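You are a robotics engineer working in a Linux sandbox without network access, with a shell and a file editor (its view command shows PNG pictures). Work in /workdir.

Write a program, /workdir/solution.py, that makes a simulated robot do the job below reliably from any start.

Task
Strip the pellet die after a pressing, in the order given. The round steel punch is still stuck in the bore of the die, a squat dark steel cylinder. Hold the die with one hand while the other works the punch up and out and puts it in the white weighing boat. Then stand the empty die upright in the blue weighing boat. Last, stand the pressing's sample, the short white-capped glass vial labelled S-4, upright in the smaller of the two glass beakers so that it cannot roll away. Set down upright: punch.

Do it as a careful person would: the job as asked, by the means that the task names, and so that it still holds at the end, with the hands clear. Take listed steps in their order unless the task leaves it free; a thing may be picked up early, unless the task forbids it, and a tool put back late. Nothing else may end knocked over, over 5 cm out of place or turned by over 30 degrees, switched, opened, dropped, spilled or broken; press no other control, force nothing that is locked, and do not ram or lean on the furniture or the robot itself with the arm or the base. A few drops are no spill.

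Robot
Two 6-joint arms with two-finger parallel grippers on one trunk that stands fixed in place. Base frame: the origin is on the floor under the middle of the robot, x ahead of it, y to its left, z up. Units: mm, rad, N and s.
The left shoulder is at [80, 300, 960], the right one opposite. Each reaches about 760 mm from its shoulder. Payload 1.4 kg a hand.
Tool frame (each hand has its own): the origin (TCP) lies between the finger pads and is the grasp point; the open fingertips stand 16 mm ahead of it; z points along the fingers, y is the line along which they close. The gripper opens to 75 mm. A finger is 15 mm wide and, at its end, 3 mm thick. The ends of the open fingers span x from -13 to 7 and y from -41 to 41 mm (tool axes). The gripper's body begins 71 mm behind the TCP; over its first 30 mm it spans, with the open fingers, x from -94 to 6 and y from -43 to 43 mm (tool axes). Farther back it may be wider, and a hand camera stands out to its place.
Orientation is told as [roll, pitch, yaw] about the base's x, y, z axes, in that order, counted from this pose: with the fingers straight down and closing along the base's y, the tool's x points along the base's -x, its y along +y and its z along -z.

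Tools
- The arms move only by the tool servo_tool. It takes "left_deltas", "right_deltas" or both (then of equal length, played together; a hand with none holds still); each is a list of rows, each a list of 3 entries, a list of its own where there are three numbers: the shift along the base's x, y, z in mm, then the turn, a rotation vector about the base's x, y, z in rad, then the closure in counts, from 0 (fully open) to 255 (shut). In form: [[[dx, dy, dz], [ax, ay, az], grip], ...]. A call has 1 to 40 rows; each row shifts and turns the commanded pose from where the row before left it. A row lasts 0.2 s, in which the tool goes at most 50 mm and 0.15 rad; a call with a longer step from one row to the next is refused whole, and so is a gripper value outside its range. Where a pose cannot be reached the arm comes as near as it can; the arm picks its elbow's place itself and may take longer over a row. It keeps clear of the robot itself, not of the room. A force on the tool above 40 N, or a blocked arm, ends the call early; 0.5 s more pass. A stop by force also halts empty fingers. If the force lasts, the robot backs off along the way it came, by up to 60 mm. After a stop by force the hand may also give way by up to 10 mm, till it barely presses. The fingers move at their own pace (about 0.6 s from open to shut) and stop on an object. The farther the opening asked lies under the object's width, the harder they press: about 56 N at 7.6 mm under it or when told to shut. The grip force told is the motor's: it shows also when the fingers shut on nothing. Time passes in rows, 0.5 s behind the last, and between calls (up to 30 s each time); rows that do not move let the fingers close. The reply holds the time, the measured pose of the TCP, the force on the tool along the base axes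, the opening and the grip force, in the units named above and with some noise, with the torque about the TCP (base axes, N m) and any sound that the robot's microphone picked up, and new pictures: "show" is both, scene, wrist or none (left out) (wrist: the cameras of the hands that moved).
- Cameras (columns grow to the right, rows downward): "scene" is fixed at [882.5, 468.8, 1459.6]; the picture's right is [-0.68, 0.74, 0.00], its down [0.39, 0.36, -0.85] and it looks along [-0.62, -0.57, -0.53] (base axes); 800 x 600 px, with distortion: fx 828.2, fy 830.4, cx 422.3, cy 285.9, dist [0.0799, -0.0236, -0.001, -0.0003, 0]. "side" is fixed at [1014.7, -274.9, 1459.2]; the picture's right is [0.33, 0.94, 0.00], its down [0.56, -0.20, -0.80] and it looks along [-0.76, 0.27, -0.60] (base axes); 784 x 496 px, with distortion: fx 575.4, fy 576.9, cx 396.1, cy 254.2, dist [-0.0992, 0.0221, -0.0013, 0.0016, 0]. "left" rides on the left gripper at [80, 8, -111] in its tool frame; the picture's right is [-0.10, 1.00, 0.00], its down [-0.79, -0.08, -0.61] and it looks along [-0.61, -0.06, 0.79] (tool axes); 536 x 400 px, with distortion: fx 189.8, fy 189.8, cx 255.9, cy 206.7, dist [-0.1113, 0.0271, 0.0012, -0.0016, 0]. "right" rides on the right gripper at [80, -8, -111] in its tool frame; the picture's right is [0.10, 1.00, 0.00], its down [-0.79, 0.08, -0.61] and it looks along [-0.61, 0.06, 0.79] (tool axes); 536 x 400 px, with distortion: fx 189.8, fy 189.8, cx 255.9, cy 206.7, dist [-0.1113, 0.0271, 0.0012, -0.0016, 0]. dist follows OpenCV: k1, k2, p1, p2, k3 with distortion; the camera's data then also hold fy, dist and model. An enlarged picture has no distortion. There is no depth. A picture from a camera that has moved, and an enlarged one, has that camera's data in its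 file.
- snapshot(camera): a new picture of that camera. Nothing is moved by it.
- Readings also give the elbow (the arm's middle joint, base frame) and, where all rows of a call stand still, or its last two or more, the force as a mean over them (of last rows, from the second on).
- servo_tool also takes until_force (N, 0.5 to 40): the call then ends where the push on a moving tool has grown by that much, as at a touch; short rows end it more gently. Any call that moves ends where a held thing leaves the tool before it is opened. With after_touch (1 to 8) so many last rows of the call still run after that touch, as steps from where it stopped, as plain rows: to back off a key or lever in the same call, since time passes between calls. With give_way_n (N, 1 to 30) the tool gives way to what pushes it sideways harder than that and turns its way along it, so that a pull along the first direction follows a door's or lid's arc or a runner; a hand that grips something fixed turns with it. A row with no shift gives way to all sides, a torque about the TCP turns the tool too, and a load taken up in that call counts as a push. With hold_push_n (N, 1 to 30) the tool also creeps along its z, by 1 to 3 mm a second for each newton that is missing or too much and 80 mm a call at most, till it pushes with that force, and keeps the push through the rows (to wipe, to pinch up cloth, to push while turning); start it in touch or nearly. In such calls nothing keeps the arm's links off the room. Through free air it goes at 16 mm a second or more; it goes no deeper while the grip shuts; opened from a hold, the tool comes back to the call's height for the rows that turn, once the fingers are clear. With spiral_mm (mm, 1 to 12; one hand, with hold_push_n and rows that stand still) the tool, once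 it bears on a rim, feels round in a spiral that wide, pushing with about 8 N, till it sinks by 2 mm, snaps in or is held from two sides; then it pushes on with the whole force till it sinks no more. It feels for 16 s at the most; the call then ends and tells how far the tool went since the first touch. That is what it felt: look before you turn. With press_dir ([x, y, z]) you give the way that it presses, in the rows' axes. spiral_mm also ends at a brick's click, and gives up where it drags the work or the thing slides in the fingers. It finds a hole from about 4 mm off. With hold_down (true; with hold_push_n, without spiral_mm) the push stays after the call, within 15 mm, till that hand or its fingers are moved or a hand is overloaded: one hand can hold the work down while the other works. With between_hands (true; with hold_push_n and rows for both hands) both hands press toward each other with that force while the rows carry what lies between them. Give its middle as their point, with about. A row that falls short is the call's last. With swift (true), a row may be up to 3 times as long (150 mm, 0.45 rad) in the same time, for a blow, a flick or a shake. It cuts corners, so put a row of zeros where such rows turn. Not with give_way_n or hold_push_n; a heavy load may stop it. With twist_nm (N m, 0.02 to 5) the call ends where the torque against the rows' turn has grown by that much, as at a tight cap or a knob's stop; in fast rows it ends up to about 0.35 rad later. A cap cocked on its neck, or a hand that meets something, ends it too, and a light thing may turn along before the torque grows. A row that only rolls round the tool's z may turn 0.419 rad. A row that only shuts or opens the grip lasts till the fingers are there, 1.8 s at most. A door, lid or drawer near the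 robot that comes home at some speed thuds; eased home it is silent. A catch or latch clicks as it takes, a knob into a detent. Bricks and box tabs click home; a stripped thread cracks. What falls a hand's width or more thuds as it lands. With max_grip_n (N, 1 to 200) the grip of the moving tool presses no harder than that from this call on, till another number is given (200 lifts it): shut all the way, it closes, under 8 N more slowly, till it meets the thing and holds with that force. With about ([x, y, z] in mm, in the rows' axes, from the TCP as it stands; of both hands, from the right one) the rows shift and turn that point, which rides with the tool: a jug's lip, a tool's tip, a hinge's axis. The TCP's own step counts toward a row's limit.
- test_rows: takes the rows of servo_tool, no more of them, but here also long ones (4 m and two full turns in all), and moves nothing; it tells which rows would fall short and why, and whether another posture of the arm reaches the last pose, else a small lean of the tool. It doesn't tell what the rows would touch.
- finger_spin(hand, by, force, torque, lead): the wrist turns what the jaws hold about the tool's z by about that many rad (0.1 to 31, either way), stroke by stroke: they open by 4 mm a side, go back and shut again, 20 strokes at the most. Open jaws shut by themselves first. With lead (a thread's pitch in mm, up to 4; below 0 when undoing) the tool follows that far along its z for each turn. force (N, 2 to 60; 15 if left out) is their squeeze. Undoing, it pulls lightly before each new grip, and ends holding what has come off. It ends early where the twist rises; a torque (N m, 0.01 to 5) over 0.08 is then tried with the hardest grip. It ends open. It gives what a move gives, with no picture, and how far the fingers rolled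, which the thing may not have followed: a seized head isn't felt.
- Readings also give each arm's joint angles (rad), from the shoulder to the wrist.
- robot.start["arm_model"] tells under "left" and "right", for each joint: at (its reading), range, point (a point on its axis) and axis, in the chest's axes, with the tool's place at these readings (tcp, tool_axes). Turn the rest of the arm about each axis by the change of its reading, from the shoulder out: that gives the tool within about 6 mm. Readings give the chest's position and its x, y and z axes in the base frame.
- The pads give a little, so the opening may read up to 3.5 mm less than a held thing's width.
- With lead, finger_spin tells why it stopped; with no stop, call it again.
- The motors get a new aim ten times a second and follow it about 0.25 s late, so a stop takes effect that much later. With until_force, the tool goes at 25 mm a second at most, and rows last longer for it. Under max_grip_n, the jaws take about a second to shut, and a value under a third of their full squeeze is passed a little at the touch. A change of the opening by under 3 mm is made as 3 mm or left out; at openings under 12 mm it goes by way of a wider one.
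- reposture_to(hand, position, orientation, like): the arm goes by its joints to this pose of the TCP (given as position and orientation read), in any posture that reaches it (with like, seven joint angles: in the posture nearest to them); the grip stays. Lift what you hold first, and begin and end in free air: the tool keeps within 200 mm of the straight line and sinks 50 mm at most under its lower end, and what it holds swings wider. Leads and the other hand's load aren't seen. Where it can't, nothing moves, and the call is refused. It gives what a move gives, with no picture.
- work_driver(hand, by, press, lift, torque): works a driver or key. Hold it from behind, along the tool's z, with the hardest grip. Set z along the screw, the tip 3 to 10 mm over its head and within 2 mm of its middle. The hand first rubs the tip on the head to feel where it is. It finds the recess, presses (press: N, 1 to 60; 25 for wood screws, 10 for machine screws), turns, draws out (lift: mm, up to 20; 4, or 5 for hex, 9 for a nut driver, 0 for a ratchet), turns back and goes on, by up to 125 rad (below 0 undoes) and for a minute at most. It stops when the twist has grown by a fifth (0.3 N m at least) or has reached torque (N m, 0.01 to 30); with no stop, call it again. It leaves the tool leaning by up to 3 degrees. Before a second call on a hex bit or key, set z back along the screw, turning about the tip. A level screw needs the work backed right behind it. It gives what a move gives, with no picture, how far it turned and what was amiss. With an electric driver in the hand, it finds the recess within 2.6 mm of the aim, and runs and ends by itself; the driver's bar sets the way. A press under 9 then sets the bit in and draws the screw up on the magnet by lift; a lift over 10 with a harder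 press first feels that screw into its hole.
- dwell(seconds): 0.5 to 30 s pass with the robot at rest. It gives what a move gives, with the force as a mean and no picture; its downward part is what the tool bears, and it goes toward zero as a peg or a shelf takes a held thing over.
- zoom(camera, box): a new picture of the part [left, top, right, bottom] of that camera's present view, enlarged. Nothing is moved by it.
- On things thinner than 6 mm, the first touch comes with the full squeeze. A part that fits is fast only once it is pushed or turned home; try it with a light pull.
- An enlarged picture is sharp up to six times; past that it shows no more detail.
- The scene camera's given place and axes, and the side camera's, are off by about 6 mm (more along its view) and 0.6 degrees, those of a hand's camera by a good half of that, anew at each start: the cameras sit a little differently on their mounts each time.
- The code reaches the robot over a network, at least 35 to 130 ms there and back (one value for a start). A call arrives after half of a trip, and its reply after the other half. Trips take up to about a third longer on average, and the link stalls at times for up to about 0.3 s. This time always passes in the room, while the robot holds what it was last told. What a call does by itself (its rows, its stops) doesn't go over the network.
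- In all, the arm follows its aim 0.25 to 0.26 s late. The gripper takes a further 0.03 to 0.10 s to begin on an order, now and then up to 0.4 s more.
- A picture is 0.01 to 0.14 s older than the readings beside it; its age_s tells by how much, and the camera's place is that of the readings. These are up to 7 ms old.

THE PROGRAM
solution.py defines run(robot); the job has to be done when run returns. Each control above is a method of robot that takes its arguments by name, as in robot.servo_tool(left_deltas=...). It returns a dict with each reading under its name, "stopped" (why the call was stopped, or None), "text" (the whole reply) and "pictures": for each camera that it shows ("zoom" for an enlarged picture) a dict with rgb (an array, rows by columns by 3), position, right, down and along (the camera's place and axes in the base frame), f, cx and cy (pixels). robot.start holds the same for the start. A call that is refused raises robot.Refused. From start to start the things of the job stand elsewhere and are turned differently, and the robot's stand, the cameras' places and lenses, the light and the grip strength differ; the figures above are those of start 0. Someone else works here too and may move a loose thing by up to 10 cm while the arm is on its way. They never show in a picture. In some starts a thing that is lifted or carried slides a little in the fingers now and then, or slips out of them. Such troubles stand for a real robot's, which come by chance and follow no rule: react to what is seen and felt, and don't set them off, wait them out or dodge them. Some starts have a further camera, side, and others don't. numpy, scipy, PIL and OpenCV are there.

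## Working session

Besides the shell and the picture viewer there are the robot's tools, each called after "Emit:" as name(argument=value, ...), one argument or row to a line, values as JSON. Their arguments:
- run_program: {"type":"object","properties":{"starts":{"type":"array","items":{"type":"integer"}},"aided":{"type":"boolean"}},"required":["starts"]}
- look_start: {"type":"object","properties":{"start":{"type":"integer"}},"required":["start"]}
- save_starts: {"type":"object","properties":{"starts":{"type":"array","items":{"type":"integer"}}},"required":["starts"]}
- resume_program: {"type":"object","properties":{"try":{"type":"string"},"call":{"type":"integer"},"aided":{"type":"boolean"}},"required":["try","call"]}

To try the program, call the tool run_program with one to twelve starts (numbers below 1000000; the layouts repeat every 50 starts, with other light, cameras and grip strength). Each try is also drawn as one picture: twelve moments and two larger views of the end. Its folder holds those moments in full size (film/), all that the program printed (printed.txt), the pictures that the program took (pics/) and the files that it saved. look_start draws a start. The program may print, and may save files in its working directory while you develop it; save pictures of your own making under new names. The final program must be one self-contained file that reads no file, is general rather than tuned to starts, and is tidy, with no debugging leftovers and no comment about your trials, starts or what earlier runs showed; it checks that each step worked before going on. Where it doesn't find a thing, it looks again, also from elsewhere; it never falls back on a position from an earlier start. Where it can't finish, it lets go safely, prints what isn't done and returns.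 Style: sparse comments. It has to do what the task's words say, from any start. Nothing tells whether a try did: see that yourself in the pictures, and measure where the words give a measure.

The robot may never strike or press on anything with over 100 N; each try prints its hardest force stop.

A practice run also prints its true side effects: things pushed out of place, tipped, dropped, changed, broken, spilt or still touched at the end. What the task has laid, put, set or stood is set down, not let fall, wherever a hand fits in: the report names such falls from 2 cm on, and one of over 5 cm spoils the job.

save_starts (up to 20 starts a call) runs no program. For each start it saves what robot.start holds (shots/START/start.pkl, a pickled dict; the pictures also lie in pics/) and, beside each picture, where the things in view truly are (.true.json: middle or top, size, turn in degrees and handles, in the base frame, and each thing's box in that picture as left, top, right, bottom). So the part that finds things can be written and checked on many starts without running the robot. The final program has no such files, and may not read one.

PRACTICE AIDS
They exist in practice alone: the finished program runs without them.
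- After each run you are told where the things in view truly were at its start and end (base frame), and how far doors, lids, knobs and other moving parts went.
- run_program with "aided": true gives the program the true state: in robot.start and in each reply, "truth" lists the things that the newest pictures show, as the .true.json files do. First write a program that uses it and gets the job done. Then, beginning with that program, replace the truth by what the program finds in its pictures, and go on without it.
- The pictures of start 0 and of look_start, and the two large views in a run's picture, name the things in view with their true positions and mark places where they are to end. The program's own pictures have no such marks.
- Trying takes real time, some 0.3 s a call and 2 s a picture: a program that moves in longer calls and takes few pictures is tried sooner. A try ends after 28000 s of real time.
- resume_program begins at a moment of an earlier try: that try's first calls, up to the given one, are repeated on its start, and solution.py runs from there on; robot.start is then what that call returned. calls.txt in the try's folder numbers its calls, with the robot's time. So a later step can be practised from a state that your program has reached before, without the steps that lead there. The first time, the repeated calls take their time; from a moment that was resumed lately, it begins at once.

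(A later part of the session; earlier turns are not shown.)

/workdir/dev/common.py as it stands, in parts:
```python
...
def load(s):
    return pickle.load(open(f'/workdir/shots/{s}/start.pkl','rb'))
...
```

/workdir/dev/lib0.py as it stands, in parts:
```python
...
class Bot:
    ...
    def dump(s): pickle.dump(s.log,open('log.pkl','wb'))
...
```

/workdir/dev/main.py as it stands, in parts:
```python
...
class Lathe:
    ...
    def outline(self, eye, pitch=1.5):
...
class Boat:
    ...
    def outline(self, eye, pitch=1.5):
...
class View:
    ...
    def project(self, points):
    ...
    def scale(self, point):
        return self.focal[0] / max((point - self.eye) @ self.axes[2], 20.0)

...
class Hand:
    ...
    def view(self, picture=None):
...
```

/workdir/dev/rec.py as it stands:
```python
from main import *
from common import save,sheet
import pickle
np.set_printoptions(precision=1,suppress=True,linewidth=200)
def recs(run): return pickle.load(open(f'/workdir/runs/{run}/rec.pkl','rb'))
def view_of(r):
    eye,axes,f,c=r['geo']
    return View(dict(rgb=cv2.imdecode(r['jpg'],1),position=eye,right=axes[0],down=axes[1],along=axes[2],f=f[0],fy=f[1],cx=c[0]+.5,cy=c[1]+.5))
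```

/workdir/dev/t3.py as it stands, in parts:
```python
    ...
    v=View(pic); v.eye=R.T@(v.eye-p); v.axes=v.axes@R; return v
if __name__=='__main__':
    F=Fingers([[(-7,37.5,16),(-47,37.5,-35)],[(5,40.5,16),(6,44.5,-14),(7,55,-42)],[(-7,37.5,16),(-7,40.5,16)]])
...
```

Emit:
run_program(
  starts=[106,107,108,109],
  aided=true,
)

```text
start 106: the program ran to its end; ended at 155 s after 157 calls; force stops 0; side effects: punch tipped; boat tipped; boat was pushed out of place; picture: runs/015_start106/film.png
truly, at the start (base frame, mm): pellet die middle [450.0, 0.0, 880.0], turned -90.0 degrees; die punch middle [450.0, 0.0, 893.0], turned -90.0 degrees; weighing boat middle [513.0, 180.0, 870.0], turned -166.0 degrees; weighing boat middle [598.0, -71.0, 870.0], turned 36.0 degrees; vial middle [410.0, -200.0, 890.0], turned -90.0 degrees; small beaker middle [534.0, -336.0, 898.0], turned -96.0 degrees; vial cap middle [410.0, -200.0, 917.0], turned -90.0 degrees; stirring rod middle [630.0, -350.0, 863.0], turned -88.0 degrees; teaspoon middle [640.0, 230.0, 867.0], turned -86.0 degrees; tall vial middle [650.0, 450.0, 908.0], turned -90.0 degrees; vial cap middle [650.0, 450.0, 953.0], turned -90.0 degrees; pellet press power button middle [730.0, -405.0, 955.0], slid to -0.0 (shut 0.0, open 2.0); balance tare button middle [752.0, 200.0, 917.0], slid to -0.0 (shut 0.0, open 2.0); pellet press release button middle [757.0, -405.0, 976.0], slid to -0.0 (shut 0.0, open 2.0); pellet press start button middle [785.0, -405.0, 998.0], slid to -0.0 (shut 0.0, open 2.0); vortex mixer middle [717.0, -570.0, 897.0], turned -90.0 degrees
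truly, at the end (base frame, mm): pellet die middle [451.0, 0.0, 880.0], turned -90.0 degrees; die punch middle [494.0, 183.0, 876.0], turned -97.0 degrees; weighing boat middle [545.0, 173.0, 886.0], turned -22.0 degrees; weighing boat middle [598.0, -71.0, 870.0], turned 36.0 degrees; vial middle [410.0, -200.0, 890.0], turned -90.0 degrees; small beaker middle [534.0, -336.0, 898.0], turned -96.0 degrees; vial cap middle [410.0, -200.0, 917.0], turned -90.0 degrees; stirring rod middle [630.0, -350.0, 863.0], turned -88.0 degrees; vial cap middle [650.0, 450.0, 953.0], turned -90.0 degrees; tall vial middle [650.0, 450.0, 908.0], turned -90.0 degrees; teaspoon middle [640.0, 230.0, 867.0], turned -86.0 degrees; pellet press power button middle [730.0, -405.0, 955.0], slid to -0.0 (shut 0.0, open 2.0); pellet press release button middle [757.0, -405.0, 976.0], slid to -0.0 (shut 0.0, open 2.0)
truly, parts that move: pellet press power button slides from 0 (shut) to 2 (open) mm: -0 at the start, -0 to -0 on the way, -0 at the end; balance tare button slides from 0 (shut) to 2 (open) mm: -0 at the start, -0 to -0 on the way, -0 at the end; pellet press release button slides from 0 (shut) to 2 (open) mm: -0 at the start, -0 to -0 on the way, -0 at the end; pellet press start button slides from 0 (shut) to 2 (open) mm: -0 at the start, -0 to -0 on the way, -0 at the end; pellet press guard door turns from 0 (shut) to 115 (open) degrees: 0 at the start, 0 to 0 on the way, 0 at the end; balance right door slides from 0 (shut) to 150 (open) mm: 0 at the start, 0 to 0 on the way, 0 at the end
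Setback: the die isn't where it was.
Setback: the punch left the fingers.
Stopped because the white boat isn't to be seen. Not done: die into the blue boat, vial into the small beaker.

start 107: the program ran to its end; ended at 600 s after 653 calls; force stops 0; side effects: punch tipped; punch was dropped, not set down; picture: runs/015_start107/film.png
truly, at the start (base frame, mm): pellet die middle [500.0, 50.0, 880.0], turned -90.0 degrees; die punch middle [500.0, 50.0, 893.0], turned -90.0 degrees; weighing boat middle [548.0, 224.0, 870.0], turned -41.0 degrees; weighing boat middle [637.0, 90.0, 870.0], turned -33.0 degrees; vial middle [460.0, -150.0, 890.0], turned -90.0 degrees; small beaker middle [562.0, -231.0, 898.0], turned 27.0 degrees; vial cap middle [460.0, -150.0, 917.0], turned -90.0 degrees; stirring rod middle [680.0, -300.0, 863.0], turned -88.0 degrees; teaspoon middle [690.0, 280.0, 867.0], turned -86.0 degrees; tall vial middle [700.0, 500.0, 908.0], turned -90.0 degrees; vial cap middle [700.0, 500.0, 953.0], turned -90.0 degrees; pellet press power button middle [780.0, -355.0, 955.0], slid to -0.0 (shut 0.0, open 2.0); top bench unit drawer middle [650.0, -550.0, 688.0], slid to 0.0 (shut 0.0, open 475.0); balance tare button middle [802.0, 250.0, 917.0], slid to -0.0 (shut 0.0, open 2.0); pellet press release button middle [807.0, -355.0, 976.0], slid to -0.0 (shut 0.0, open 2.0); vortex mixer middle [767.0, -520.0, 897.0], turned -90.0 degrees
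truly, at the end (base frame, mm): pellet die middle [500.0, 50.0, 880.0], turned -91.0 degrees; die punch middle [430.0, 154.0, 876.0], turned -116.0 degrees; weighing boat middle [548.0, 224.0, 870.0], turned -41.0 degrees; weighing boat middle [637.0, 90.0, 870.0], turned -33.0 degrees; vial middle [460.0, -150.0, 890.0], turned -90.0 degrees; small beaker middle [562.0, -231.0, 898.0], turned 27.0 degrees; vial cap middle [460.0, -150.0, 917.0], turned -90.0 degrees; stirring rod middle [680.0, -300.0, 863.0], turned -88.0 degrees; teaspoon middle [690.0, 280.0, 867.0], turned -86.0 degrees; vial cap middle [700.0, 500.0, 953.0], turned -90.0 degrees; tall vial middle [700.0, 500.0, 908.0], turned -90.0 degrees
truly, parts that move: pellet press power button slides from 0 (shut) to 2 (open) mm: -0 at the start, -0 to -0 on the way, -0 at the end; top bench unit drawer slides from 0 (shut) to 475 (open) mm: 0 at the start, 0 to 0 on the way, 0 at the end; balance tare button slides from 0 (shut) to 2 (open) mm: -0 at the start, -0 to -0 on the way, -0 at the end; pellet press release button slides from 0 (shut) to 2 (open) mm: -0 at the start, -0 to -0 on the way, -0 at the end; pellet press guard door turns from 0 (shut) to 115 (open) degrees: 0 at the start, 0 to 0 on the way, 0 at the end
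Setback: the punch left the fingers.
Setback: the punch isn't where it was.
Setback: the punch isn't where it was.
Setback: the punch isn't where it was.
Setback: the punch isn't where it was.
Setback: the punch isn't where it was.
Setback: the punch isn't where it was.
Setback: the punch isn't where it was.
Setback: the punch isn't where it was.
Setback: the punch isn't where it was.
Setback: the punch isn't where it was.
Setback: the punch isn't where it was.
Setback: the punch isn't where it was.
Setback: the punch isn't where it was.
Setback: the punch isn't where it was.
Setback: the punch isn't where it was.
Setback: the punch isn't where it was.
Setback: the punch isn't where it was.
Stopped because too many setbacks. Not done: punch into the white boat, die into the blue boat, vial into the small beaker.

start 108: the program ran to its end; ended at 214 s after 206 calls; force stops 0; side effects: punch tipped; punch was dropped, not set down; picture: runs/015_start108/film.png
truly, at the start (base frame, mm): pellet die middle [500.0, 0.0, 880.0], turned -90.0 degrees; die punch middle [500.0, 0.0, 893.0], turned -90.0 degrees; weighing boat middle [452.0, 165.0, 870.0], turned -139.0 degrees; weighing boat middle [624.0, 80.0, 870.0], turned 54.0 degrees; vial middle [460.0, -200.0, 890.0], turned -90.0 degrees; small beaker middle [551.0, -177.0, 898.0], turned -121.0 degrees; vial cap middle [460.0, -200.0, 917.0], turned -90.0 degrees; stirring rod middle [680.0, -350.0, 863.0], turned -88.0 degrees; teaspoon middle [690.0, 230.0, 867.0], turned -86.0 degrees; tall vial middle [700.0, 450.0, 908.0], turned -90.0 degrees; vial cap middle [700.0, 450.0, 953.0], turned -90.0 degrees; pellet press power button middle [780.0, -405.0, 955.0], slid to -0.0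 (shut 0.0, open 2.0); balance tare button middle [802.0, 200.0, 917.0], slid to -0.0 (shut 0.0, open 2.0); pellet press release button middle [807.0, -405.0, 976.0], slid to -0.0 (shut 0.0, open 2.0); top bench unit drawer middle [650.0, -600.0, 688.0], slid to 0.0 (shut 0.0, open 475.0); tall vial middle [700.0, 627.0, 911.0], turned -80.0 degrees
truly, at the end (base frame, mm): pellet die middle [476.0, -42.0, 880.0], turned -90.0 degrees; die punch middle [538.0, 32.0, 885.0], turned 11.0 degrees; weighing boat middle [452.0, 165.0, 870.0], turned -139.0 degrees; weighing boat middle [624.0, 80.0, 870.0], turned 54.0 degrees; vial middle [460.0, -200.0, 890.0], turned -90.0 degrees; small beaker middle [551.0, -177.0, 898.0], turned -121.0 degrees; vial cap middle [460.0, -200.0, 917.0], turned -90.0 degrees; vial cap middle [700.0, 450.0, 953.0], turned -90.0 degrees; stirring rod middle [680.0, -350.0, 863.0], turned -88.0 degrees; tall vial middle [700.0, 450.0, 908.0], turned -90.0 degrees; teaspoon middle [690.0, 230.0, 867.0], turned -86.0 degrees
truly, parts that move: pellet press power button slides from 0 (shut) to 2 (open) mm: -0 at the start, -0 to -0 on the way, -0 at the end; balance tare button slides from 0 (shut) to 2 (open) mm: -0 at the start, -0 to -0 on the way, -0 at the end; pellet press release button slides from 0 (shut) to 2 (open) mm: -0 at the start, -0 to -0 on the way, -0 at the end; top bench unit drawer slides from 0 (shut) to 475 (open) mm: 0 at the start, 0 to 0 on the way, 0 at the end
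Setback: the left hand doesn't get to its place.
Setback: the punch left the fingers.
Setback: the punch isn't where it was.
Setback: the punch isn't where it was.
Setback: the punch isn't where it was.
Setback: the punch isn't where it was.
Stopped because no hand has room and reach to move the punch. Not done: punch into the white boat, die into the blue boat, vial into the small beaker.

start 109: the program ran to its end; ended at 108 s after 117 calls; force stops 0; side effects: punch tipped; boat tipped; boat was pushed out of place; picture: runs/015_start109/film.png
truly, at the start (base frame, mm): pellet die middle [450.0, 0.0, 880.0], turned -90.0 degrees; die punch middle [450.0, 0.0, 893.0], turned -90.0 degrees; weighing boat middle [394.0, 175.0, 870.0], turned 106.0 degrees; weighing boat middle [588.0, -74.0, 870.0], turned 144.0 degrees; vial middle [410.0, -200.0, 890.0], turned -90.0 degrees; small beaker middle [489.0, -332.0, 898.0], turned -161.0 degrees; vial cap middle [410.0, -200.0, 917.0], turned -90.0 degrees; teaspoon middle [640.0, 230.0, 867.0], turned -86.0 degrees; tall vial middle [650.0, 450.0, 908.0], turned -90.0 degrees; vial cap middle [650.0, 450.0, 953.0], turned -90.0 degrees; stirring rod middle [630.0, -350.0, 863.0], turned -88.0 degrees; balance tare button middle [752.0, 200.0, 917.0], slid to -0.0 (shut 0.0, open 2.0); tall vial middle [650.0, 627.0, 911.0], turned -80.0 degrees; vial cap middle [650.0, 627.0, 956.0], turned -80.0 degrees; vial middle [650.0, 658.0, 893.0], turned -88.0 degrees; vial cap middle [650.0, 658.0, 920.0], turned -88.0 degrees
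truly, at the end (base frame, mm): pellet die middle [450.0, 0.0, 880.0], turned -90.0 degrees; die punch middle [399.0, 126.0, 877.0], turned -14.0 degrees; weighing boat middle [394.0, 164.0, 887.0], turned 112.0 degrees; weighing boat middle [588.0, -74.0, 870.0], turned 144.0 degrees; vial middle [410.0, -200.0, 890.0], turned -90.0 degrees; small beaker middle [489.0, -332.0, 898.0], turned -161.0 degrees; vial cap middle [410.0, -200.0, 917.0], turned -90.0 degrees; vial cap middle [650.0, 450.0, 953.0], turned -90.0 degrees; stirring rod middle [630.0, -350.0, 863.0], turned -88.0 degrees; tall vial middle [650.0, 450.0, 908.0], turned -90.0 degrees; teaspoon middle [640.0, 230.0, 867.0], turned -86.0 degrees; pellet press power button middle [730.0, -405.0, 955.0], slid to -0.0 (shut 0.0, open 2.0); pellet press release button middle [757.0, -405.0, 976.0], slid to -0.0 (shut 0.0, open 2.0); vial cap middle [650.0, 627.0, 956.0], turned -80.0 degrees
truly, parts that move: balance tare button slides from 0 (shut) to 2 (open) mm: -0 at the start, -0 to -0 on the way, -0 at the end; pellet press power button slides from 0 (shut) to 2 (open) mm: -0 at the start, -0 to -0 on the way, -0 at the end; pellet press release button slides from 0 (shut) to 2 (open) mm: -0 at the start, -0 to -0 on the way, -0 at the end
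Setback: the punch left the fingers.
Stopped because the white boat isn't to be seen. Not done: die into the blue boat, vial into the small beaker.
```

```bash
cd /workdir; for s in 107 108; do echo == $s; awk '/FAULT/,0' runs/015_start$s/log.txt | grep -vE ' at (left|right)|locate .* = True|> park|grip |> let_go|> advance|> pick|dq |look\[.*(BOAT|BEAKER|VIAL)|study.* vial' | sed 's/= None//; s/  */ /g' | cut -c1-250 | head -32; done
```

```text
== 107
== 108
110.4 #100 FAULT ('punch', 'pulled', 0) cargo [473.3 -43.3 918.8]
115.6 #102 ! strip the punch left the fingers
115.6 #102 ! advance the punch left the fingers
127.0 #111 look[36] scene DIE 0.70 [473.1 -42. 861.1] d [0.4 0.6 1.1] tilt 0.4 | true [476. -42. 880.] tilt 0
127.0 #113 look[38] scene DIE 0.70 [473.3 -41.9 861.2] d [0.8 0.9 1.2] tilt 0.3 | true [476. -42. 880.] tilt 0
127.0 #114 look[39] side DIE 0.67 [484.5 -44.3 855.6] d [12. -1.5 -4.4] tilt 0.5 | true [476. -42. 880.] tilt 0
127.0 #114 look_for_punch_in_die DIE
127.0 #115 look[40] scene PUNCH 0.28 [467.8 -32.5 858. ] d [-10.9 14.1 -2. ] tilt 2.9 | true [538. 32. 885.] tilt 180
127.0 #116 look[41] side PUNCH 0.29 [478.2 -54.6 853.8] d [-0.5 -8. -6.2] tilt 2.4 | true [538. 32. 885.] tilt 180
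127.0 #117 study[42] scene punch [514.1 8.5 876.5] axis [0.69, 0.73, 0.04] 0.46 | true [538. 32. 885.] tilt 180
127.0 #118 study[43] side punch [519.3 -47. 868.5] axis [0.28, -0.53, 0.8] 0.31 | true [538. 32. 885.] tilt 180
127.0 #120 look[44] scene PUNCH 0.46 [535.4 31.1 868.8] d [1.7 2.7 8.8] tilt 1.9 | true [538. 32. 885.] tilt 180
127.0 #121 look[45] scene PUNCH 0.29 [469.2 -29.5 862.9] d [-2.5 0.1 2.9] tilt 1.5 | true [538. 32. 885.] tilt 180
127.0 #122 look[46] scene PUNCH 0.30 [641. 70.9 857.5] d [ 3.3 0.5 -2.5] tilt 3.6 | true [538. 32. 885.] tilt 180
127.0 #123 look[47] scene PUNCH 0.26 [365.2 94.9 860.4] d [-0.5 0.5 0.4] tilt 0.9 | true [538. 32. 885.] tilt 180
127.0 #124 look[48] scene PUNCH 0.24 [583.3 111.1 860.4] d [-0.5 0.7 0.4] tilt 2.1 | true [538. 32. 885.] tilt 180
127.0 #125 study[49] scene punch [591.7 72. 873.5] axis [0.6, 0.74, 0.31] 0.34 | true [538. 32. 885.] tilt 180
127.0 #126 study[50] scene punch [513.7 8.4 875.6] axis [0.69, 0.71, 0.1] 0.46 | true [538. 32. 885.] tilt 180
127.0 #127 study[51] scene punch [641.4 71.4 867.8] axis [0.28, 0.51, 0.81] 0.35 | true [538. 32. 885.] tilt 180
127.0 #128 study[52] scene punch [512.6 7.2 874. ] axis [0.69, 0.72, 0.08] 0.44 | true [538. 32. 885.] tilt 180
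127.0 #130 look[53] side PUNCH 0.42 [547.3 28. 865.5] d [-0.5 3.6 5.5] tilt 2.4 | true [538. 32. 885.] tilt 180
127.0 #131 look[54] side PUNCH 0.31 [482.6 -59.2 862. ] d [-1.1 0.4 2. ] tilt 0.5 | true [538. 32. 885.] tilt 180
127.0 #132 look[55] side PUNCH 0.29 [ 376.2 -176.3 863.6] d [-5.6 -6.7 3.6] tilt 1.1 | true [538. 32. 885.] tilt 180
127.0 #133 look[56] side PUNCH 0.24 [ 379.7 -131.4 859.7] d [-0. -1.8 -0.3] tilt 0.1 | true [538. 32. 885.] tilt 180
127.0 #134 look[57] side PUNCH 0.20 [530.1 -79.7 859. ] d [-3.7 -4.1 -1. ] tilt 2.0 | true [538. 32. 885.] tilt 180
127.0 #135 study[58] side punch [530.2 56.5 873.3] axis [0.51, -0.86, 0.04] 0.42 | true [538. 32. 885.] tilt 180
127.0 #136 study[59] side punch [530.8 55.6 874. ] axis [0.51, -0.86, 0.07] 0.43 | true [538. 32. 885.] tilt 180
127.0 #137 study[60] side punch [488.8 -60.3 870.5] axis [0.41, -0.46, 0.79] 0.45 | true [538. 32. 885.] tilt 180
127.0 #138 study[61] side punch [553.3 17.6 874.3] axis [-0.51, 0.86, -0.03] 0.39 | true [538. 32. 885.] tilt 180
127.0 #138 take_stock blue boat [621.6 79.9 860. ] | white boat [449.2 164.3 860. ] | small beaker [ 546.3 -180.2 859. ] | die [472.5 -42.8 860. ] | vial [ 455.5 -202.7 859. ] | punch [529.7 25. 860. ]
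127.0 #138 plan_transfer punch [449.2 164.3 863. ] white boat = (0.79 left -30.00 30) 
127.0 #138 > approach left punch -30 30 [0, 1, 2, 3]
```

View /workdir/runs/015_start109/film.png

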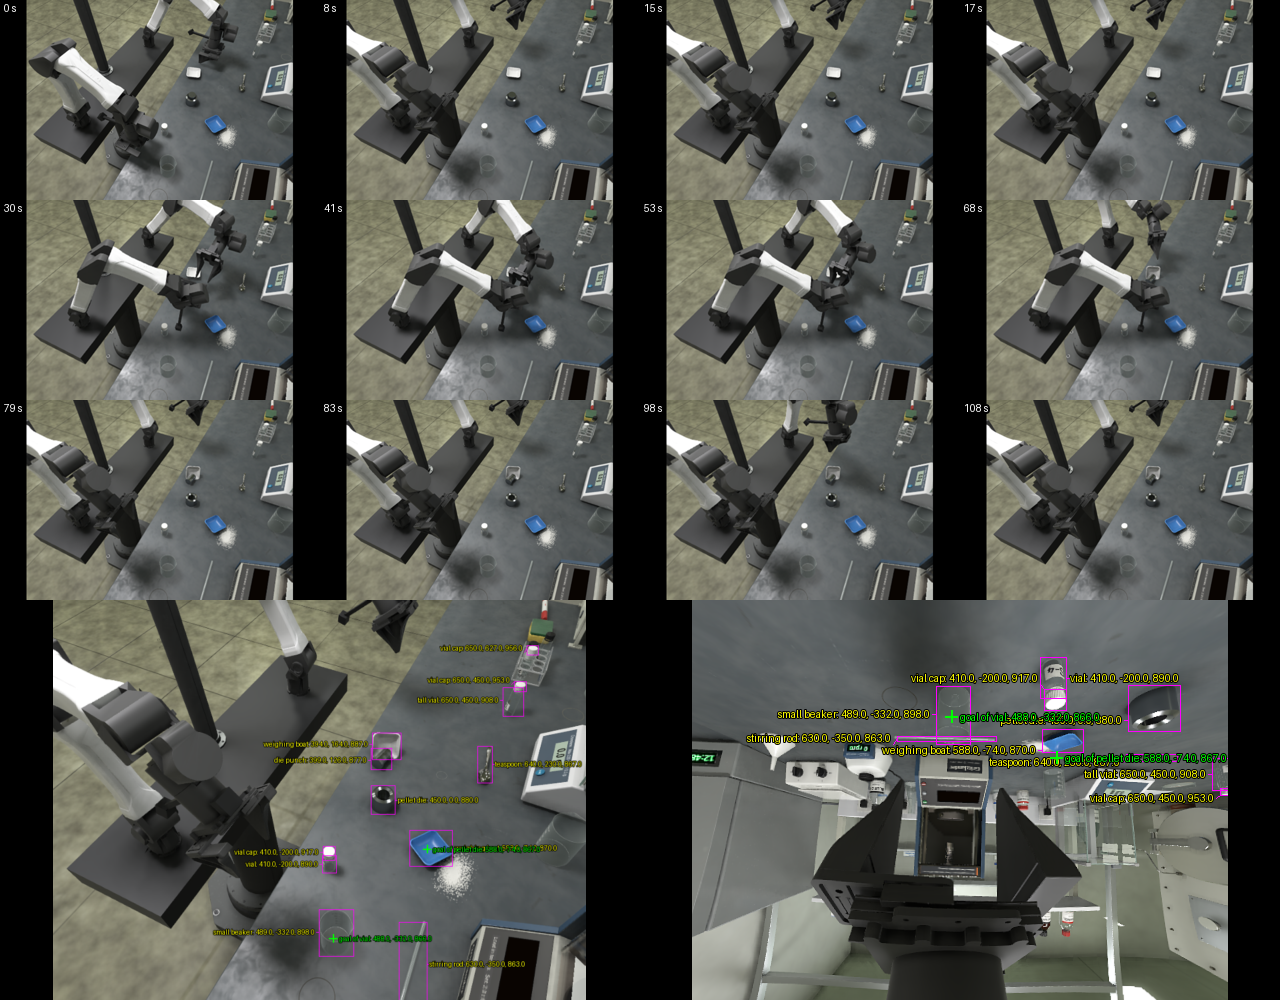

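```bash
cd /workdir; awk '/> pull/,0' runs/015_start107/log.txt | grep -vE 'locate .* = True|> park|grip |> let_go|> advance|> pick|dq |look\[.*(BOAT|BEAKER|VIAL)|study.* vial' | sed 's/= None//; s/  */ /g' | cut -c1-250 | head -52; grep -n "" runs/015_start107/calls.txt | sed -n 68,84p | cut -c1-250
```

```text
 52.3 #55 > pull left 42.00
 53.5 #56 at left [520. 66.4 923.2] tilt 63.6 load 2.8 right [512.2 46.1 894.5] tilt 58.3 load -3.8
 54.7 #57 at left [520. 66.2 931.1] tilt 63.5 load 2.8 right [512.5 45.6 894.2] tilt 58.4 load -3.8
 55.9 #58 at left [520. 66.3 938.3] tilt 63.5 load 2.8 right [513.2 44.7 894.7] tilt 58.3 load -3.8
 57.1 #59 at left [520.1 66.3 944. ] tilt 63.4 load 2.8 right [512.9 45.2 894.9] tilt 58.3 load -3.8
 58.3 #60 at left [520.4 66.2 949.8] tilt 63.4 load 2.8 right [512.9 45.3 894.9] tilt 58.3 load -3.8
 59.5 #61 at left [519.7 65. 957.4] tilt 63.5 load 2.8 right [512.9 45.3 894.9] tilt 58.3 load -3.8
 60.7 #62 at left [519.3 65.8 965.2] tilt 64.0 load 2.8 right [512.9 45.2 894.7] tilt 58.3 load -3.8
 61.7 #63 STOPPED stopped in row 1 (left hand): the held thing left the tool; the commanded pose is now the measured one
 61.7 #63 MOVE off left [ 3.2 -3.8 8.2] calls 1 q [-13.6 28.5 86.2 26.5 -59.7 45.8]
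 61.7 #63 ! strip the punch left the fingers
 61.7 #63 ! advance the punch left the fingers
 67.4 #66 at right [519.4 49.7 904.9] tilt 60.0 load 0.0
 73.3 #73 look[23] scene DIE 0.68 [521.1 58.1 861.9] d [ 0.5 -1.4 1.9] tilt 0.6 | true [500. 50. 880.] tilt 0
 73.3 #75 look[25] scene DIE 0.69 [521. 58.1 861.8] d [ 0.6 -1.3 1.8] tilt 0.4 | true [500. 50. 880.] tilt 0
 73.3 #76 look[26] side DIE 0.64 [502.7 55.1 863.6] d [-17.8 -4.4 3.6] tilt 0.1 | true [500. 50. 880.] tilt 0
 73.3 #76 look_for_punch_in_die DIE
 73.3 #77 look[27] scene PUNCH 0.28 [511.1 51.9 860.5] d [-15.1 -2.9 0.5] tilt 0.8 | true [430. 154. 876.] tilt 86
 73.3 #78 look[28] side PUNCH 0.22 [508.3 55.6 863.8] d [-17.9 0.8 3.8] tilt 3.2 | true [430. 154. 876.] tilt 86
 73.3 #79 study[29] scene punch [551.1 54.8 869.6] axis [0.08, -0.61, 0.79] 0.40 | true [430. 154. 876.] tilt 86
 73.3 #80 study[30] side punch [487.9 29.9 869.7] axis [0.25, 0.53, 0.81] 0.46 | true [430. 154. 876.] tilt 86
 73.3 #82 look[31] scene PUNCH 0.20 [479.8 115.2 860.7] d [2.6 1.3 0.7] tilt 0.3 | true [430. 154. 876.] tilt 86
 73.3 #83 look[32] scene PUNCH 0.28 [512. 49.5 862.8] d [-1.2 1.7 2.8] tilt 0.9 | true [430. 154. 876.] tilt 86
 73.3 #84 look[33] scene PUNCH 0.18 [463.8 154. 861.8] d [0.6 2.2 1.8] tilt 3.7 | true [430. 154. 876.] tilt 86
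 73.3 #85 look[34] scene PUNCH 0.15 [552.7 205.5 859.6] d [ 1.5 -0.3 -0.4] tilt 0.8 | true [430. 154. 876.] tilt 86
 73.3 #86 look[35] scene PUNCH 0.19 [509.9 88.5 859.2] d [ 0.7 -1.4 -0.8] tilt 1.1 | true [430. 154. 876.] tilt 86
 73.3 #87 study[36] scene punch [460.9 149.7 870.8] axis [0.24, -0.56, 0.79] 0.37 | true [430. 154. 876.] tilt 86
 73.3 #88 study[37] scene punch [551.7 54.4 869.1] axis [0.05, -0.6, 0.8] 0.42 | true [430. 154. 876.] tilt 86
 73.3 #89 study[38] scene punch [460.8 150. 870.6] axis [0.24, -0.56, 0.79] 0.35 | true [430. 154. 876.] tilt 86
 73.3 #90 study[39] scene punch [552.6 54.3 867.9] axis [0.07, -0.6, 0.8] 0.35 | true [430. 154. 876.] tilt 86
 73.3 #92 look[40] side PUNCH 0.25 [699.5 -18.4 856. ] d [ 4.3 3.8 -4. ] tilt 2.0 | true [430. 154. 876.] tilt 86
 73.3 #93 look[41] side PUNCH 0.24 [501.6 59.3 862.6] d [ 4.4 -6.5 2.6] tilt 3.2 | true [430. 154. 876.] tilt 86
 73.3 #94 look[42] side PUNCH 0.18 [631.6 109.4 857.6] d [ 2.4 3.6 -2.4] tilt 3.2 | true [430. 154. 876.] tilt 86
 73.3 #95 look[43] side PUNCH 0.16 [532.7 93.3 860.9] d [ 3.5 -2.6 0.9] tilt 0.9 | true [430. 154. 876.] tilt 86
 73.3 #96 look[44] side PUNCH 0.13 [435.3 186.9 865.2] d [-7.9 -4.9 5.2] tilt 3.1 | true [430. 154. 876.] tilt 86
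 73.3 #97 study[45] side punch [426.3 181.9 872.7] axis [0.67, -0.67, 0.31] 0.43 | true [430. 154. 876.] tilt 86
 73.3 #98 study[46] side punch [487.9 30.3 869.9] axis [0.25, 0.53, 0.81] 0.46 | true [430. 154. 876.] tilt 86
 73.3 #99 study[47] side punch [428.1 172.3 866. ] axis [0.57, -0.0, 0.82] 0.38 | true [430. 154. 876.] tilt 86
 73.3 #100 study[48] side punch [699.9 -26.9 873. ] axis [0.01, 0.96, 0.28] 0.25 | true [430. 154. 876.] tilt 86
 73.3 #100 take_stock blue boat [658.1 98.5 860. ] | white boat [570.4 233.9 860. ] | small beaker [ 565.4 -229. 859. ] | die [520.5 59.5 860. ] | vial [ 478.6 -140.8 859. ] | punch [496.6 57.5 908.4] TILT 36
 73.3 #100 > set_upright punch
 73.3 #100 plan_transfer punch [556.6 -62.5 860. ] None = (0.79 left -4.95 60) 
 73.3 #100 > approach left punch -4 60 [0, 1, 2, 3]
100.2 #102 look[49] left PUNCH 0.16 [487. 71.7 883.8] d [ -9.6 14.2 -24.6] tilt 35.4 | true [430. 154. 876.] tilt 86
100.2 #102 ! pick the punch isn't where it was
100.2 #102 ! set_upright the punch isn't where it was
100.2 #102 ! advance the punch isn't where it was
103.7 #108 look[54] scene DIE 0.68 [521.2 57.9 861.7] d [ 0.8 -1.6 1.7] tilt 0.6 | true [500. 50. 880.] tilt 0
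103.7 #110 look[56] scene DIE 0.69 [521.1 57.9 861.6] d [ 0.5 -1.1 1.6] tilt 0.4 | true [500. 50. 880.] tilt 0
103.7 #111 look[57] side DIE 0.64 [502.6 55. 863.5] d [-18. -4. 3.5] tilt 0.1 | true [500. 50. 880.] tilt 0
103.7 #111 look_for_punch_in_die DIE
103.7 #112 look[58] scene PUNCH 0.16 [512.8 51.3 897.7] d [ 16.2 -6.2 -10.7] tilt 36.5 | true [430. 154. 876.] tilt 86
68:68 73.3 s servo_tool
69:69 73.4 s zoom
70:70 73.7 s zoom
71:71 74.0 s zoom
72:72 74.3 s zoom
73:73 74.7 s zoom
74:74 75.0 s zoom
75:75 75.2 s zoom
76:76 76.2 s zoom
77:77 77.1 s zoom
78:78 77.3 s zoom
79:79 77.6 s zoom
80:80 78.8 s zoom
81:81 80.2 s snapshot
82:82 80.4 s zoom
83:83 80.7 s zoom
84:84 81.0 s zoom
```

```bash
cd /workdir; grep -l "left the" runs/*/log.txt; for r in 011_start17 012_start17; do echo == $r; grep -B7 -A1 "STOPPED" runs/$r/log.txt | sed 's/= None//; s/  */ /g' | cut -c1-200; done; sed -n 60,68p runs/015_start107/calls.txt; ls runs/015_start107/pics | head -5; ls runs/015_start107/pics | wc -l
```

```text
runs/011_start17/log.txt
runs/015_start106/log.txt
runs/015_start107/log.txt
runs/015_start108/log.txt
runs/015_start109/log.txt
== 011_start17
120.6 #113 locate blue boat = True 
120.6 #113 plan_transfer die blue boat = (left -20 35) 
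120.6 #113 > pick left die -20 35
124.6 #115 look[31] left DIE 0.79 [467.4 115.1 859.7] d [10. -3.2 -0.3] tilt 0.3 | true [453. 125. 880.] tilt 0
126.0 #117 look[32] left DIE 0.80 [467.8 116.9 859.8] d [ 0.7 1.7 -0.2] tilt 0.3 | true [453. 125. 880.] tilt 0
127.7 #119 look[33] left DIE 0.77 [468.1 116.4 860.4] d [-0.1 -0.1 0.4] tilt 0.2 | true [453. 125. 880.] tilt 0
130.5 #121 grip left 0 200 width 51.6
134.0 #124 STOPPED stopped in row 1 (left hand): the held thing left the tool; the commanded pose is now the measured one
134.0 #124 MOVE off left [ 7.8 -3.1 13.6] calls 3 q [-24.7 17.5 101. 28.2 5.4 -3.1]
--
189.5 #180 look[54] left DIE 0.77 [488.5 67. 860.3] d [0. 0.3 0.3] tilt 0.1 | true [475. 77. 880.] tilt 0
191.2 #182 look[55] left DIE 0.77 [488.6 66.6 860.2] d [-0. -0.3 0.2] tilt 0.2 | true [475. 77. 880.] tilt 0
195.6 #186 grip left 0 200 width 51.6
199.8 #190 weigh left [ 0. 0. 0. -0. -0. 0.] load 5.5
199.8 #191 held[56] left DIE 0.72 [23.8 0.2 37.4] d [0.1 0.2 0. ] tilt 145.3 | true [474. 77. 892.] tilt 0
199.8 #191 check_hold left hold [23.9 0.2 37.5] swing -34.8 side -0.2 w 51.6
199.8 #191 > put left blue boat
202.2 #192 STOPPED stopped in row 5 (left hand): the held thing left the tool; the commanded pose is now the measured one
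202.2 #192 MOVE off left [ 9.3 -5. 35.5] calls 1 q [-22.9 39.5 59.3 44.3 4. -1.2]
== 012_start17
60 58.3 s servo_tool
61 59.5 s servo_tool
62 60.7 s servo_tool
63 61.7 s servo_tool
64 65.6 s servo_tool
65 66.4 s servo_tool
66 67.4 s servo_tool
67 68.8 s servo_tool
68 73.3 s servo_tool
000_left.json
000_left.png
000_right.json
000_right.png
000_scene.json
1156grep: runs/012_start17/log.txt: No such file or directory
```

View /workdir/runs/015_start107/looks2.jpg

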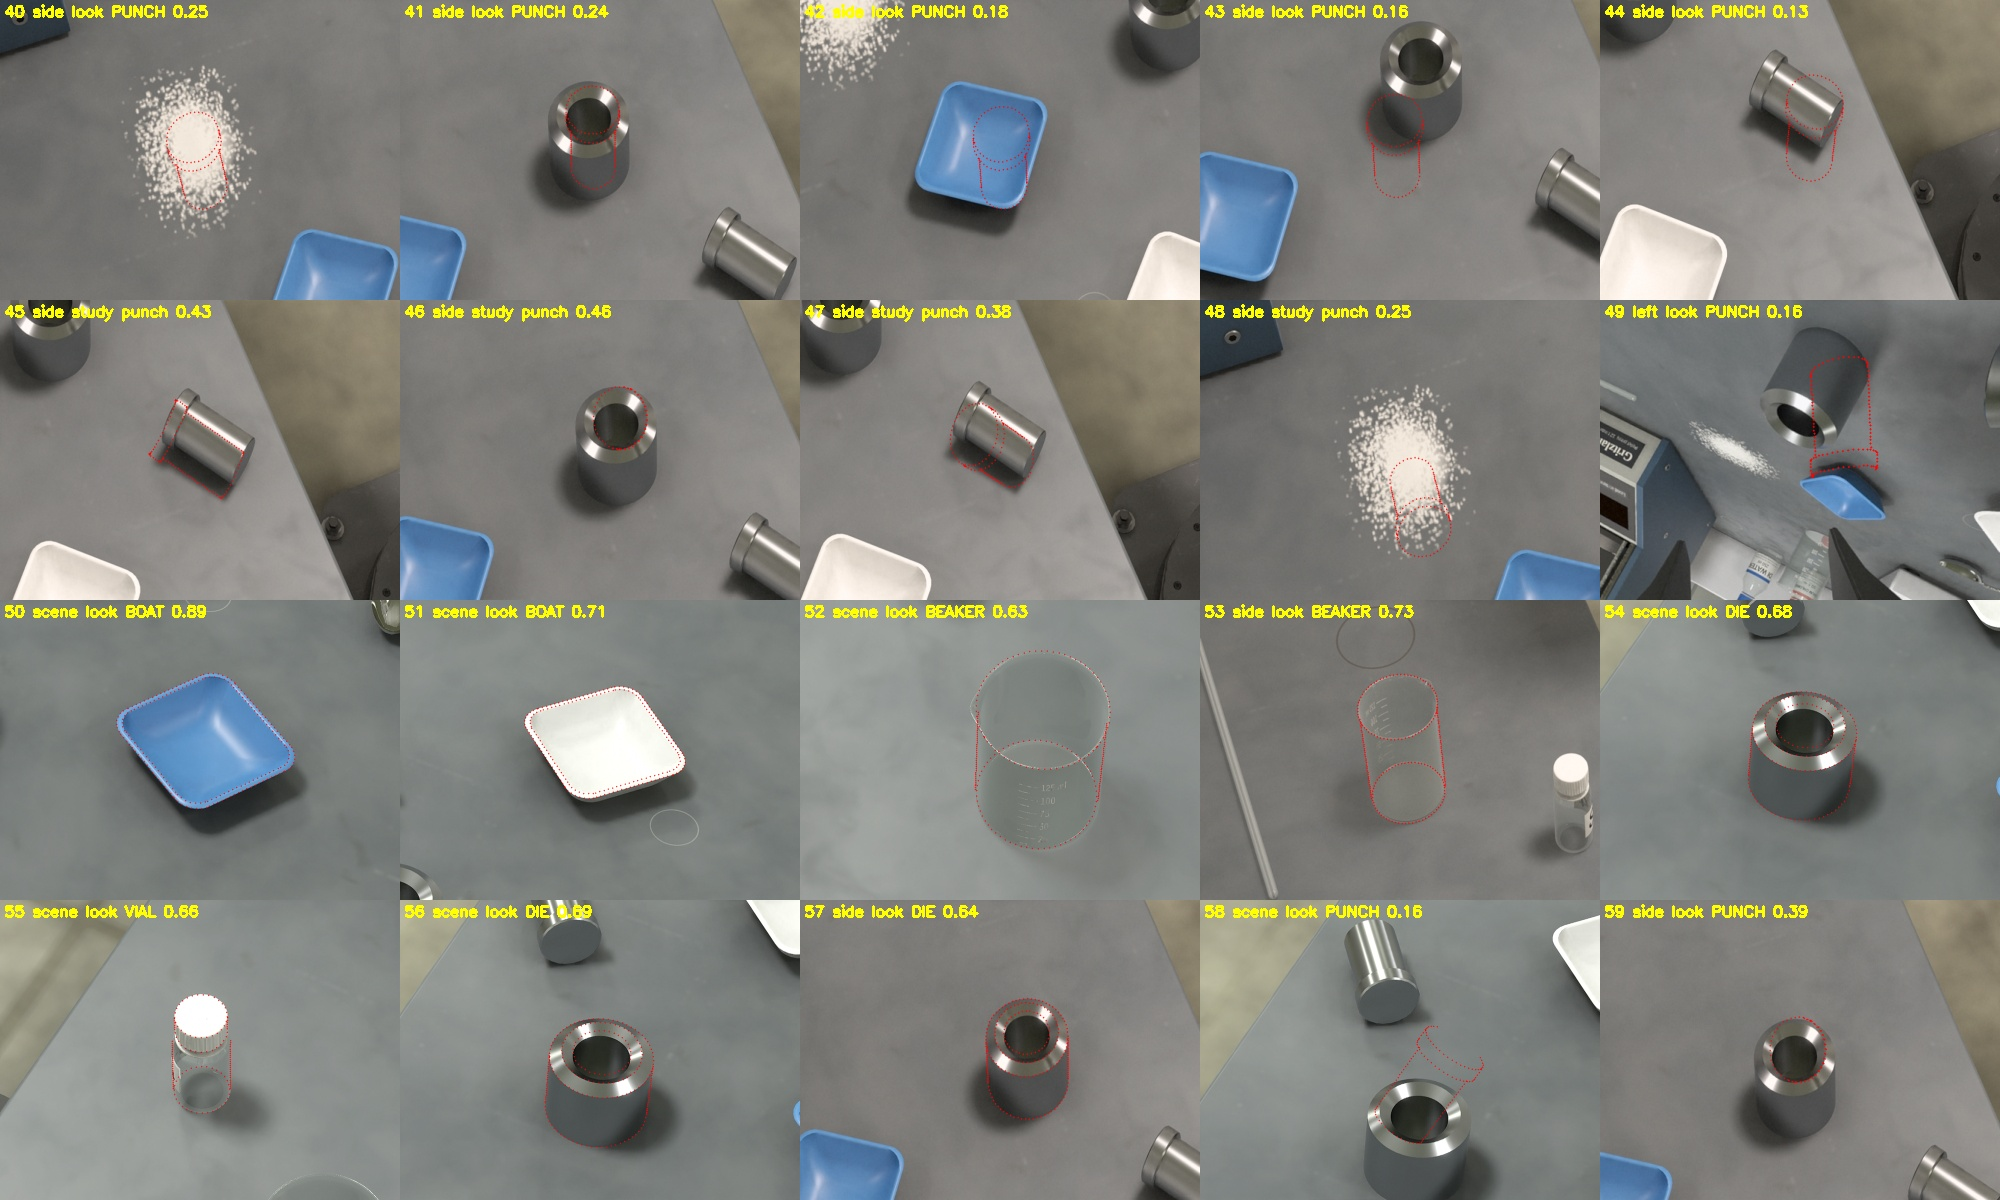

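```bash
cd /workdir; ls runs/015_start107/pics | sed -n 60,72p; cat runs/015_start107/pics/$(ls runs/015_start107/pics | grep json | sed -n 40p); cd dev; cat common.py; python3 - <<'E'
from rec import *
for run in ('015_start107','015_start108','015_start109'):
    r=recs(run)[-3]
    print([t for t in r['truth'] if t['name'] in('die punch',)] or [t for rr in recs(run)[-30:] for t in rr['truth'] if t['name'] in('die punch',)][-1:])
E
cd ..; for r in runs/01[345]*; do grep -A12 '> put ' $r/log.txt | grep -E 'look\[.*(left|right) (BOAT|BEAKER)' | sed 's/  */ /g' | awk '{printf "%s %s | ", $5, $6}'; grep -A14 '> put ' $r/log.txt | grep -E 'look\[.*(left|right) (BOAT|BEAKER)' | grep -o 'd \[[^]]*\]' | sed 's/  */ /g' | tr '\n' ' '; echo; done
```

```text
079_zoom.png
080_zoom.json
080_zoom.png
081_zoom.json
081_zoom.png
082_zoom.json
082_zoom.png
083_zoom.json
083_zoom.png
084_zoom.json
084_zoom.png
085_zoom.json
085_zoom.png
{"position": [785.3, -716.7, 1866.8], "right": [0.8844, 0.4668, 0.0], "down": [0.3528, -0.6684, -0.6547], "along": [-0.3056, 0.579, -0.7559], "f": 4778.5, "cx": -90.5, "cy": 179.5, "age_s": 0.059}import pickle, json, glob, os, numpy as np, cv2
def load(s):
    return pickle.load(open(f'/workdir/shots/{s}/start.pkl','rb'))
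def truth(s,cam='scene'):
    return json.load(open(f'/workdir/shots/{s}/pics/000_{cam}.true.json'))['things']
def save(name,rgb): cv2.imwrite(name,cv2.cvtColor(np.ascontiguousarray(rgb),cv2.COLOR_RGB2BGR))
def sheet(ims,cols):
    h=max(i.shape[0] for i in ims); w=max(i.shape[1] for i in ims)
    rows=(len(ims)+cols-1)//cols
    out=np.zeros((rows*h,cols*w,3),np.uint8)
    for k,i in enumerate(ims):
        out[k//cols*h:k//cols*h+i.shape[0],k%cols*w:k%cols*w+i.shape[1]]=i
    return out
def layout(s):
    t=truth(s); o={}
    b=[x for x in t if x['name']=='weighing boat']
    o['white'],o['blue']=b[0],b[1]
    for n,k in (('pellet die','die'),('die punch','punch'),('small beaker','beaker')):
        o[k]=[x for x in t if x['name']==n][0]
    o['vial']=[x for x in t if x['name']=='vial'][0]
    return o
[{'name': 'die punch', 'centre': [430.0, 154.0, 876.0], 'size': [34.0, 34.0, 51.0], 'yaw': -116.0, 'tilt': 86, 'foot_top_z': [855.0, 897.0]}]
[{'name': 'die punch', 'centre': [538.0, 32.0, 885.0], 'size': [34.0, 34.0, 51.0], 'yaw': 11.0, 'tilt': 180, 'foot_top_z': [860.0, 911.0]}]
[{'name': 'die punch', 'centre': [399.0, 126.0, 877.0], 'size': [34.0, 34.0, 51.0], 'yaw': -14.0, 'tilt': 90, 'foot_top_z': [858.0, 896.0]}]

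BOAT 0.28 | BOAT 0.81 | BOAT 0.76 | BOAT 0.75 | BOAT 0.79 | BEAKER 0.67 | BEAKER 0.66 | BEAKER 0.69 | d [-16.8 -21.1 20.5] d [-2.2 4.1 1.9] d [ 1. -0.8 0.1] d [ 1.7 -6.3 1.6] d [-0.2 2.3 -1.6] d [-2.7 -1.9 0.3] d [1.1 1.5 0.2] d [-1.4 0.1 0.4] 
BOAT 0.71 | BOAT 0.76 | BOAT 0.67 | BOAT 0.75 | BEAKER 0.71 | BEAKER 0.73 | BEAKER 0.68 | d [0. 2.4 4.6] d [ 2.9 -1.5 -1.2] d [ 1.7 -1.1 0.3] d [-1. 2. -0.4] d [ 1.2 -1.5 -0.2] d [ 0.7 -1. 0. ] d [-1.6 1.4 0.2] 
BOAT 0.79 | BOAT 0.67 | BOAT 0.74 | BOAT 0.77 | BEAKER 0.59 | BEAKER 0.61 | BEAKER 0.56 | d [-7.9 7.7 -1. ] d [-2.5 2.9 1.1] d [ 8.6 -12.7 -0.9] d [-0.7 -0.6 -2.5] d [ 10.2 -13.4 0.9] d [ 0.4 1. -0.5] d [ 0.9 0.1 -3.2] 
BOAT 0.71 | BOAT 0.76 | BOAT 0.67 | BOAT 0.75 | BEAKER 0.72 | BEAKER 0.71 | BEAKER 0.69 | d [ 0. -4.9 -0.8] d [ 0.2 0.5 -0.1] d [2.5 0.7 0.6] d [-0.2 0.4 -0.7] d [-2.3 -2.9 0.2] d [ 0.7 -1.3 -0.2] d [-0.9 -0.8 0.3] 
BOAT 0.65 | BOAT 0.67 | BOAT 0.80 | BOAT 0.85 | BEAKER 0.69 | BEAKER 0.69 | BEAKER 0.69 | d [-13.1 6. -5.1] d [ 5.8 0.8 -1.2] d [ 3.8 -8.3 0.7] d [0.9 2.5 0.8] d [-7.2 9.7 0.6] d [-0.4 0.2 -0.6] d [-1. 0.2 0.6] 
BOAT 0.74 | BOAT 0.76 | BOAT 0.62 | BOAT 0.61 | BEAKER 0.74 | BEAKER 0.75 | BEAKER 0.75 | d [-6.8 2.1 4.7] d [ 0.6 -0.3 0. ] d [-2.3 5. 2.9] d [ 3.8 -3.9 -1.6] d [ 4.1 -8.9 0.9] d [ 2. -3.3 0.1] d [-1.1 1. 0.3] 
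BOAT 0.71 | BOAT 0.74 | BOAT 0.70 | BOAT 0.80 | BEAKER 0.80 | BEAKER 0.76 | BEAKER 0.78 | d [1.3 2.1 8.2] d [-0.3 -1.2 -0.7] d [-1.3 -1.4 0.3] d [ 1.5 -2. 1.8] d [ 1. -5.2 -0.4] d [-0. 2.7 -0. ] d [ 0.2 -0.2 0.2] 
BOAT 0.77 | d [-3.3 -2.2 -1.1] 


BOAT 0.75 | BOAT 0.78 | d [ 4.2 -3.2 2.2] d [-0. -2.1 -0.2] 
```

```bash
cd /workdir/dev; cat > fallen.py <<'E'
from main import *
from common import save,sheet
import json,glob,time,os
np.set_printoptions(precision=1,suppress=True,linewidth=200)
def pic(run,n):
    f=glob.glob(f'/workdir/runs/{run}/pics/{n:03d}_*.json')[0]; d=json.load(open(f)); d['rgb']=cv2.cvtColor(cv2.imread(f[:-4]+'png'),cv2.COLOR_BGR2RGB); return d
def zooms(run,first,centre,per=2):
    out={}
    for f in sorted(glob.glob(f'/workdir/runs/{run}/pics/*_zoom.json')):
        n=int(os.path.basename(f).split('_')[0])
        if n<first: continue
        d=json.load(open(f)); eye=np.array(d['position']); q=np.array([d['right'],d['down'],d['along']])@(np.array(centre)-eye)
        w,h=cv2.imread(f[:-4]+'png').shape[1::-1]
        u,v=d['f']*q[0]/q[2]+d['cx'],d['f']*q[1]/q[2]+d['cy']; m=45*d['f']/q[2]
        if q[2]>0 and m<u<w-m and m<v<h-m: out.setdefault(tuple((eye/50).round()),[]).append(n)
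    return [n for v in out.values() for n in v[::max(1,len(v)//per)][:per]]
def overlay(view,shape,s,text):
    im=(255*(view.rgb/255.)**.75).astype(np.uint8)
    local,_=shape.outline(s.rot.T@(view.eye-s.pos),pitch=2.5)
    for u in view.project(s.pos+local@s.rot.T): cv2.circle(im,(int(round(u[0])),int(round(u[1]))),1,(255,0,0),-1)
    c=view.project(s.pos+25*s.rot[:,2]); r=int(60*view.scale(s.pos))
    im=cv2.getRectSubPix(im,(2*r,2*r),(float(c[0]),float(c[1])))
    im=cv2.resize(im,(280,280),interpolation=cv2.INTER_AREA)
    cv2.putText(im,text,(4,16),0,0.5,(255,255,0),2); return im
if __name__=='__main__':
    import pickle
    cases=[]
    for run,first,c,t in (('015_start106',95,[494,183,876],90),('015_start107',69,[430,154,876],86),('015_start108',108,[538,32,885],180),('015_start109',75,[399,126,877],90)):
        ns=zooms(run,first,c); print(run,ns); cases+=[(run,n,'PUNCH',c,t) for n in ns]
    pickle.dump(cases,open('cases.pkl','wb'))
E
python3 fallen.py; grep FAULT ../runs/015_start10[69]/log.txt
```

```text
015_start106 [128, 132, 139, 157, 171, 174]
015_start107 [93, 391, 108, 403]
015_start108 [139, 194, 150, 195, 161, 174, 187, 200]
015_start109 [84, 89, 93, 96]
../runs/015_start106/log.txt:100.8 #103 FAULT ('punch', 'look', 45) cargo [508.1 186.2 894.6]
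../runs/015_start109/log.txt: 62.8 #64 FAULT ('punch', 'over', 0) cargo [399.  180.8 888.6]
```

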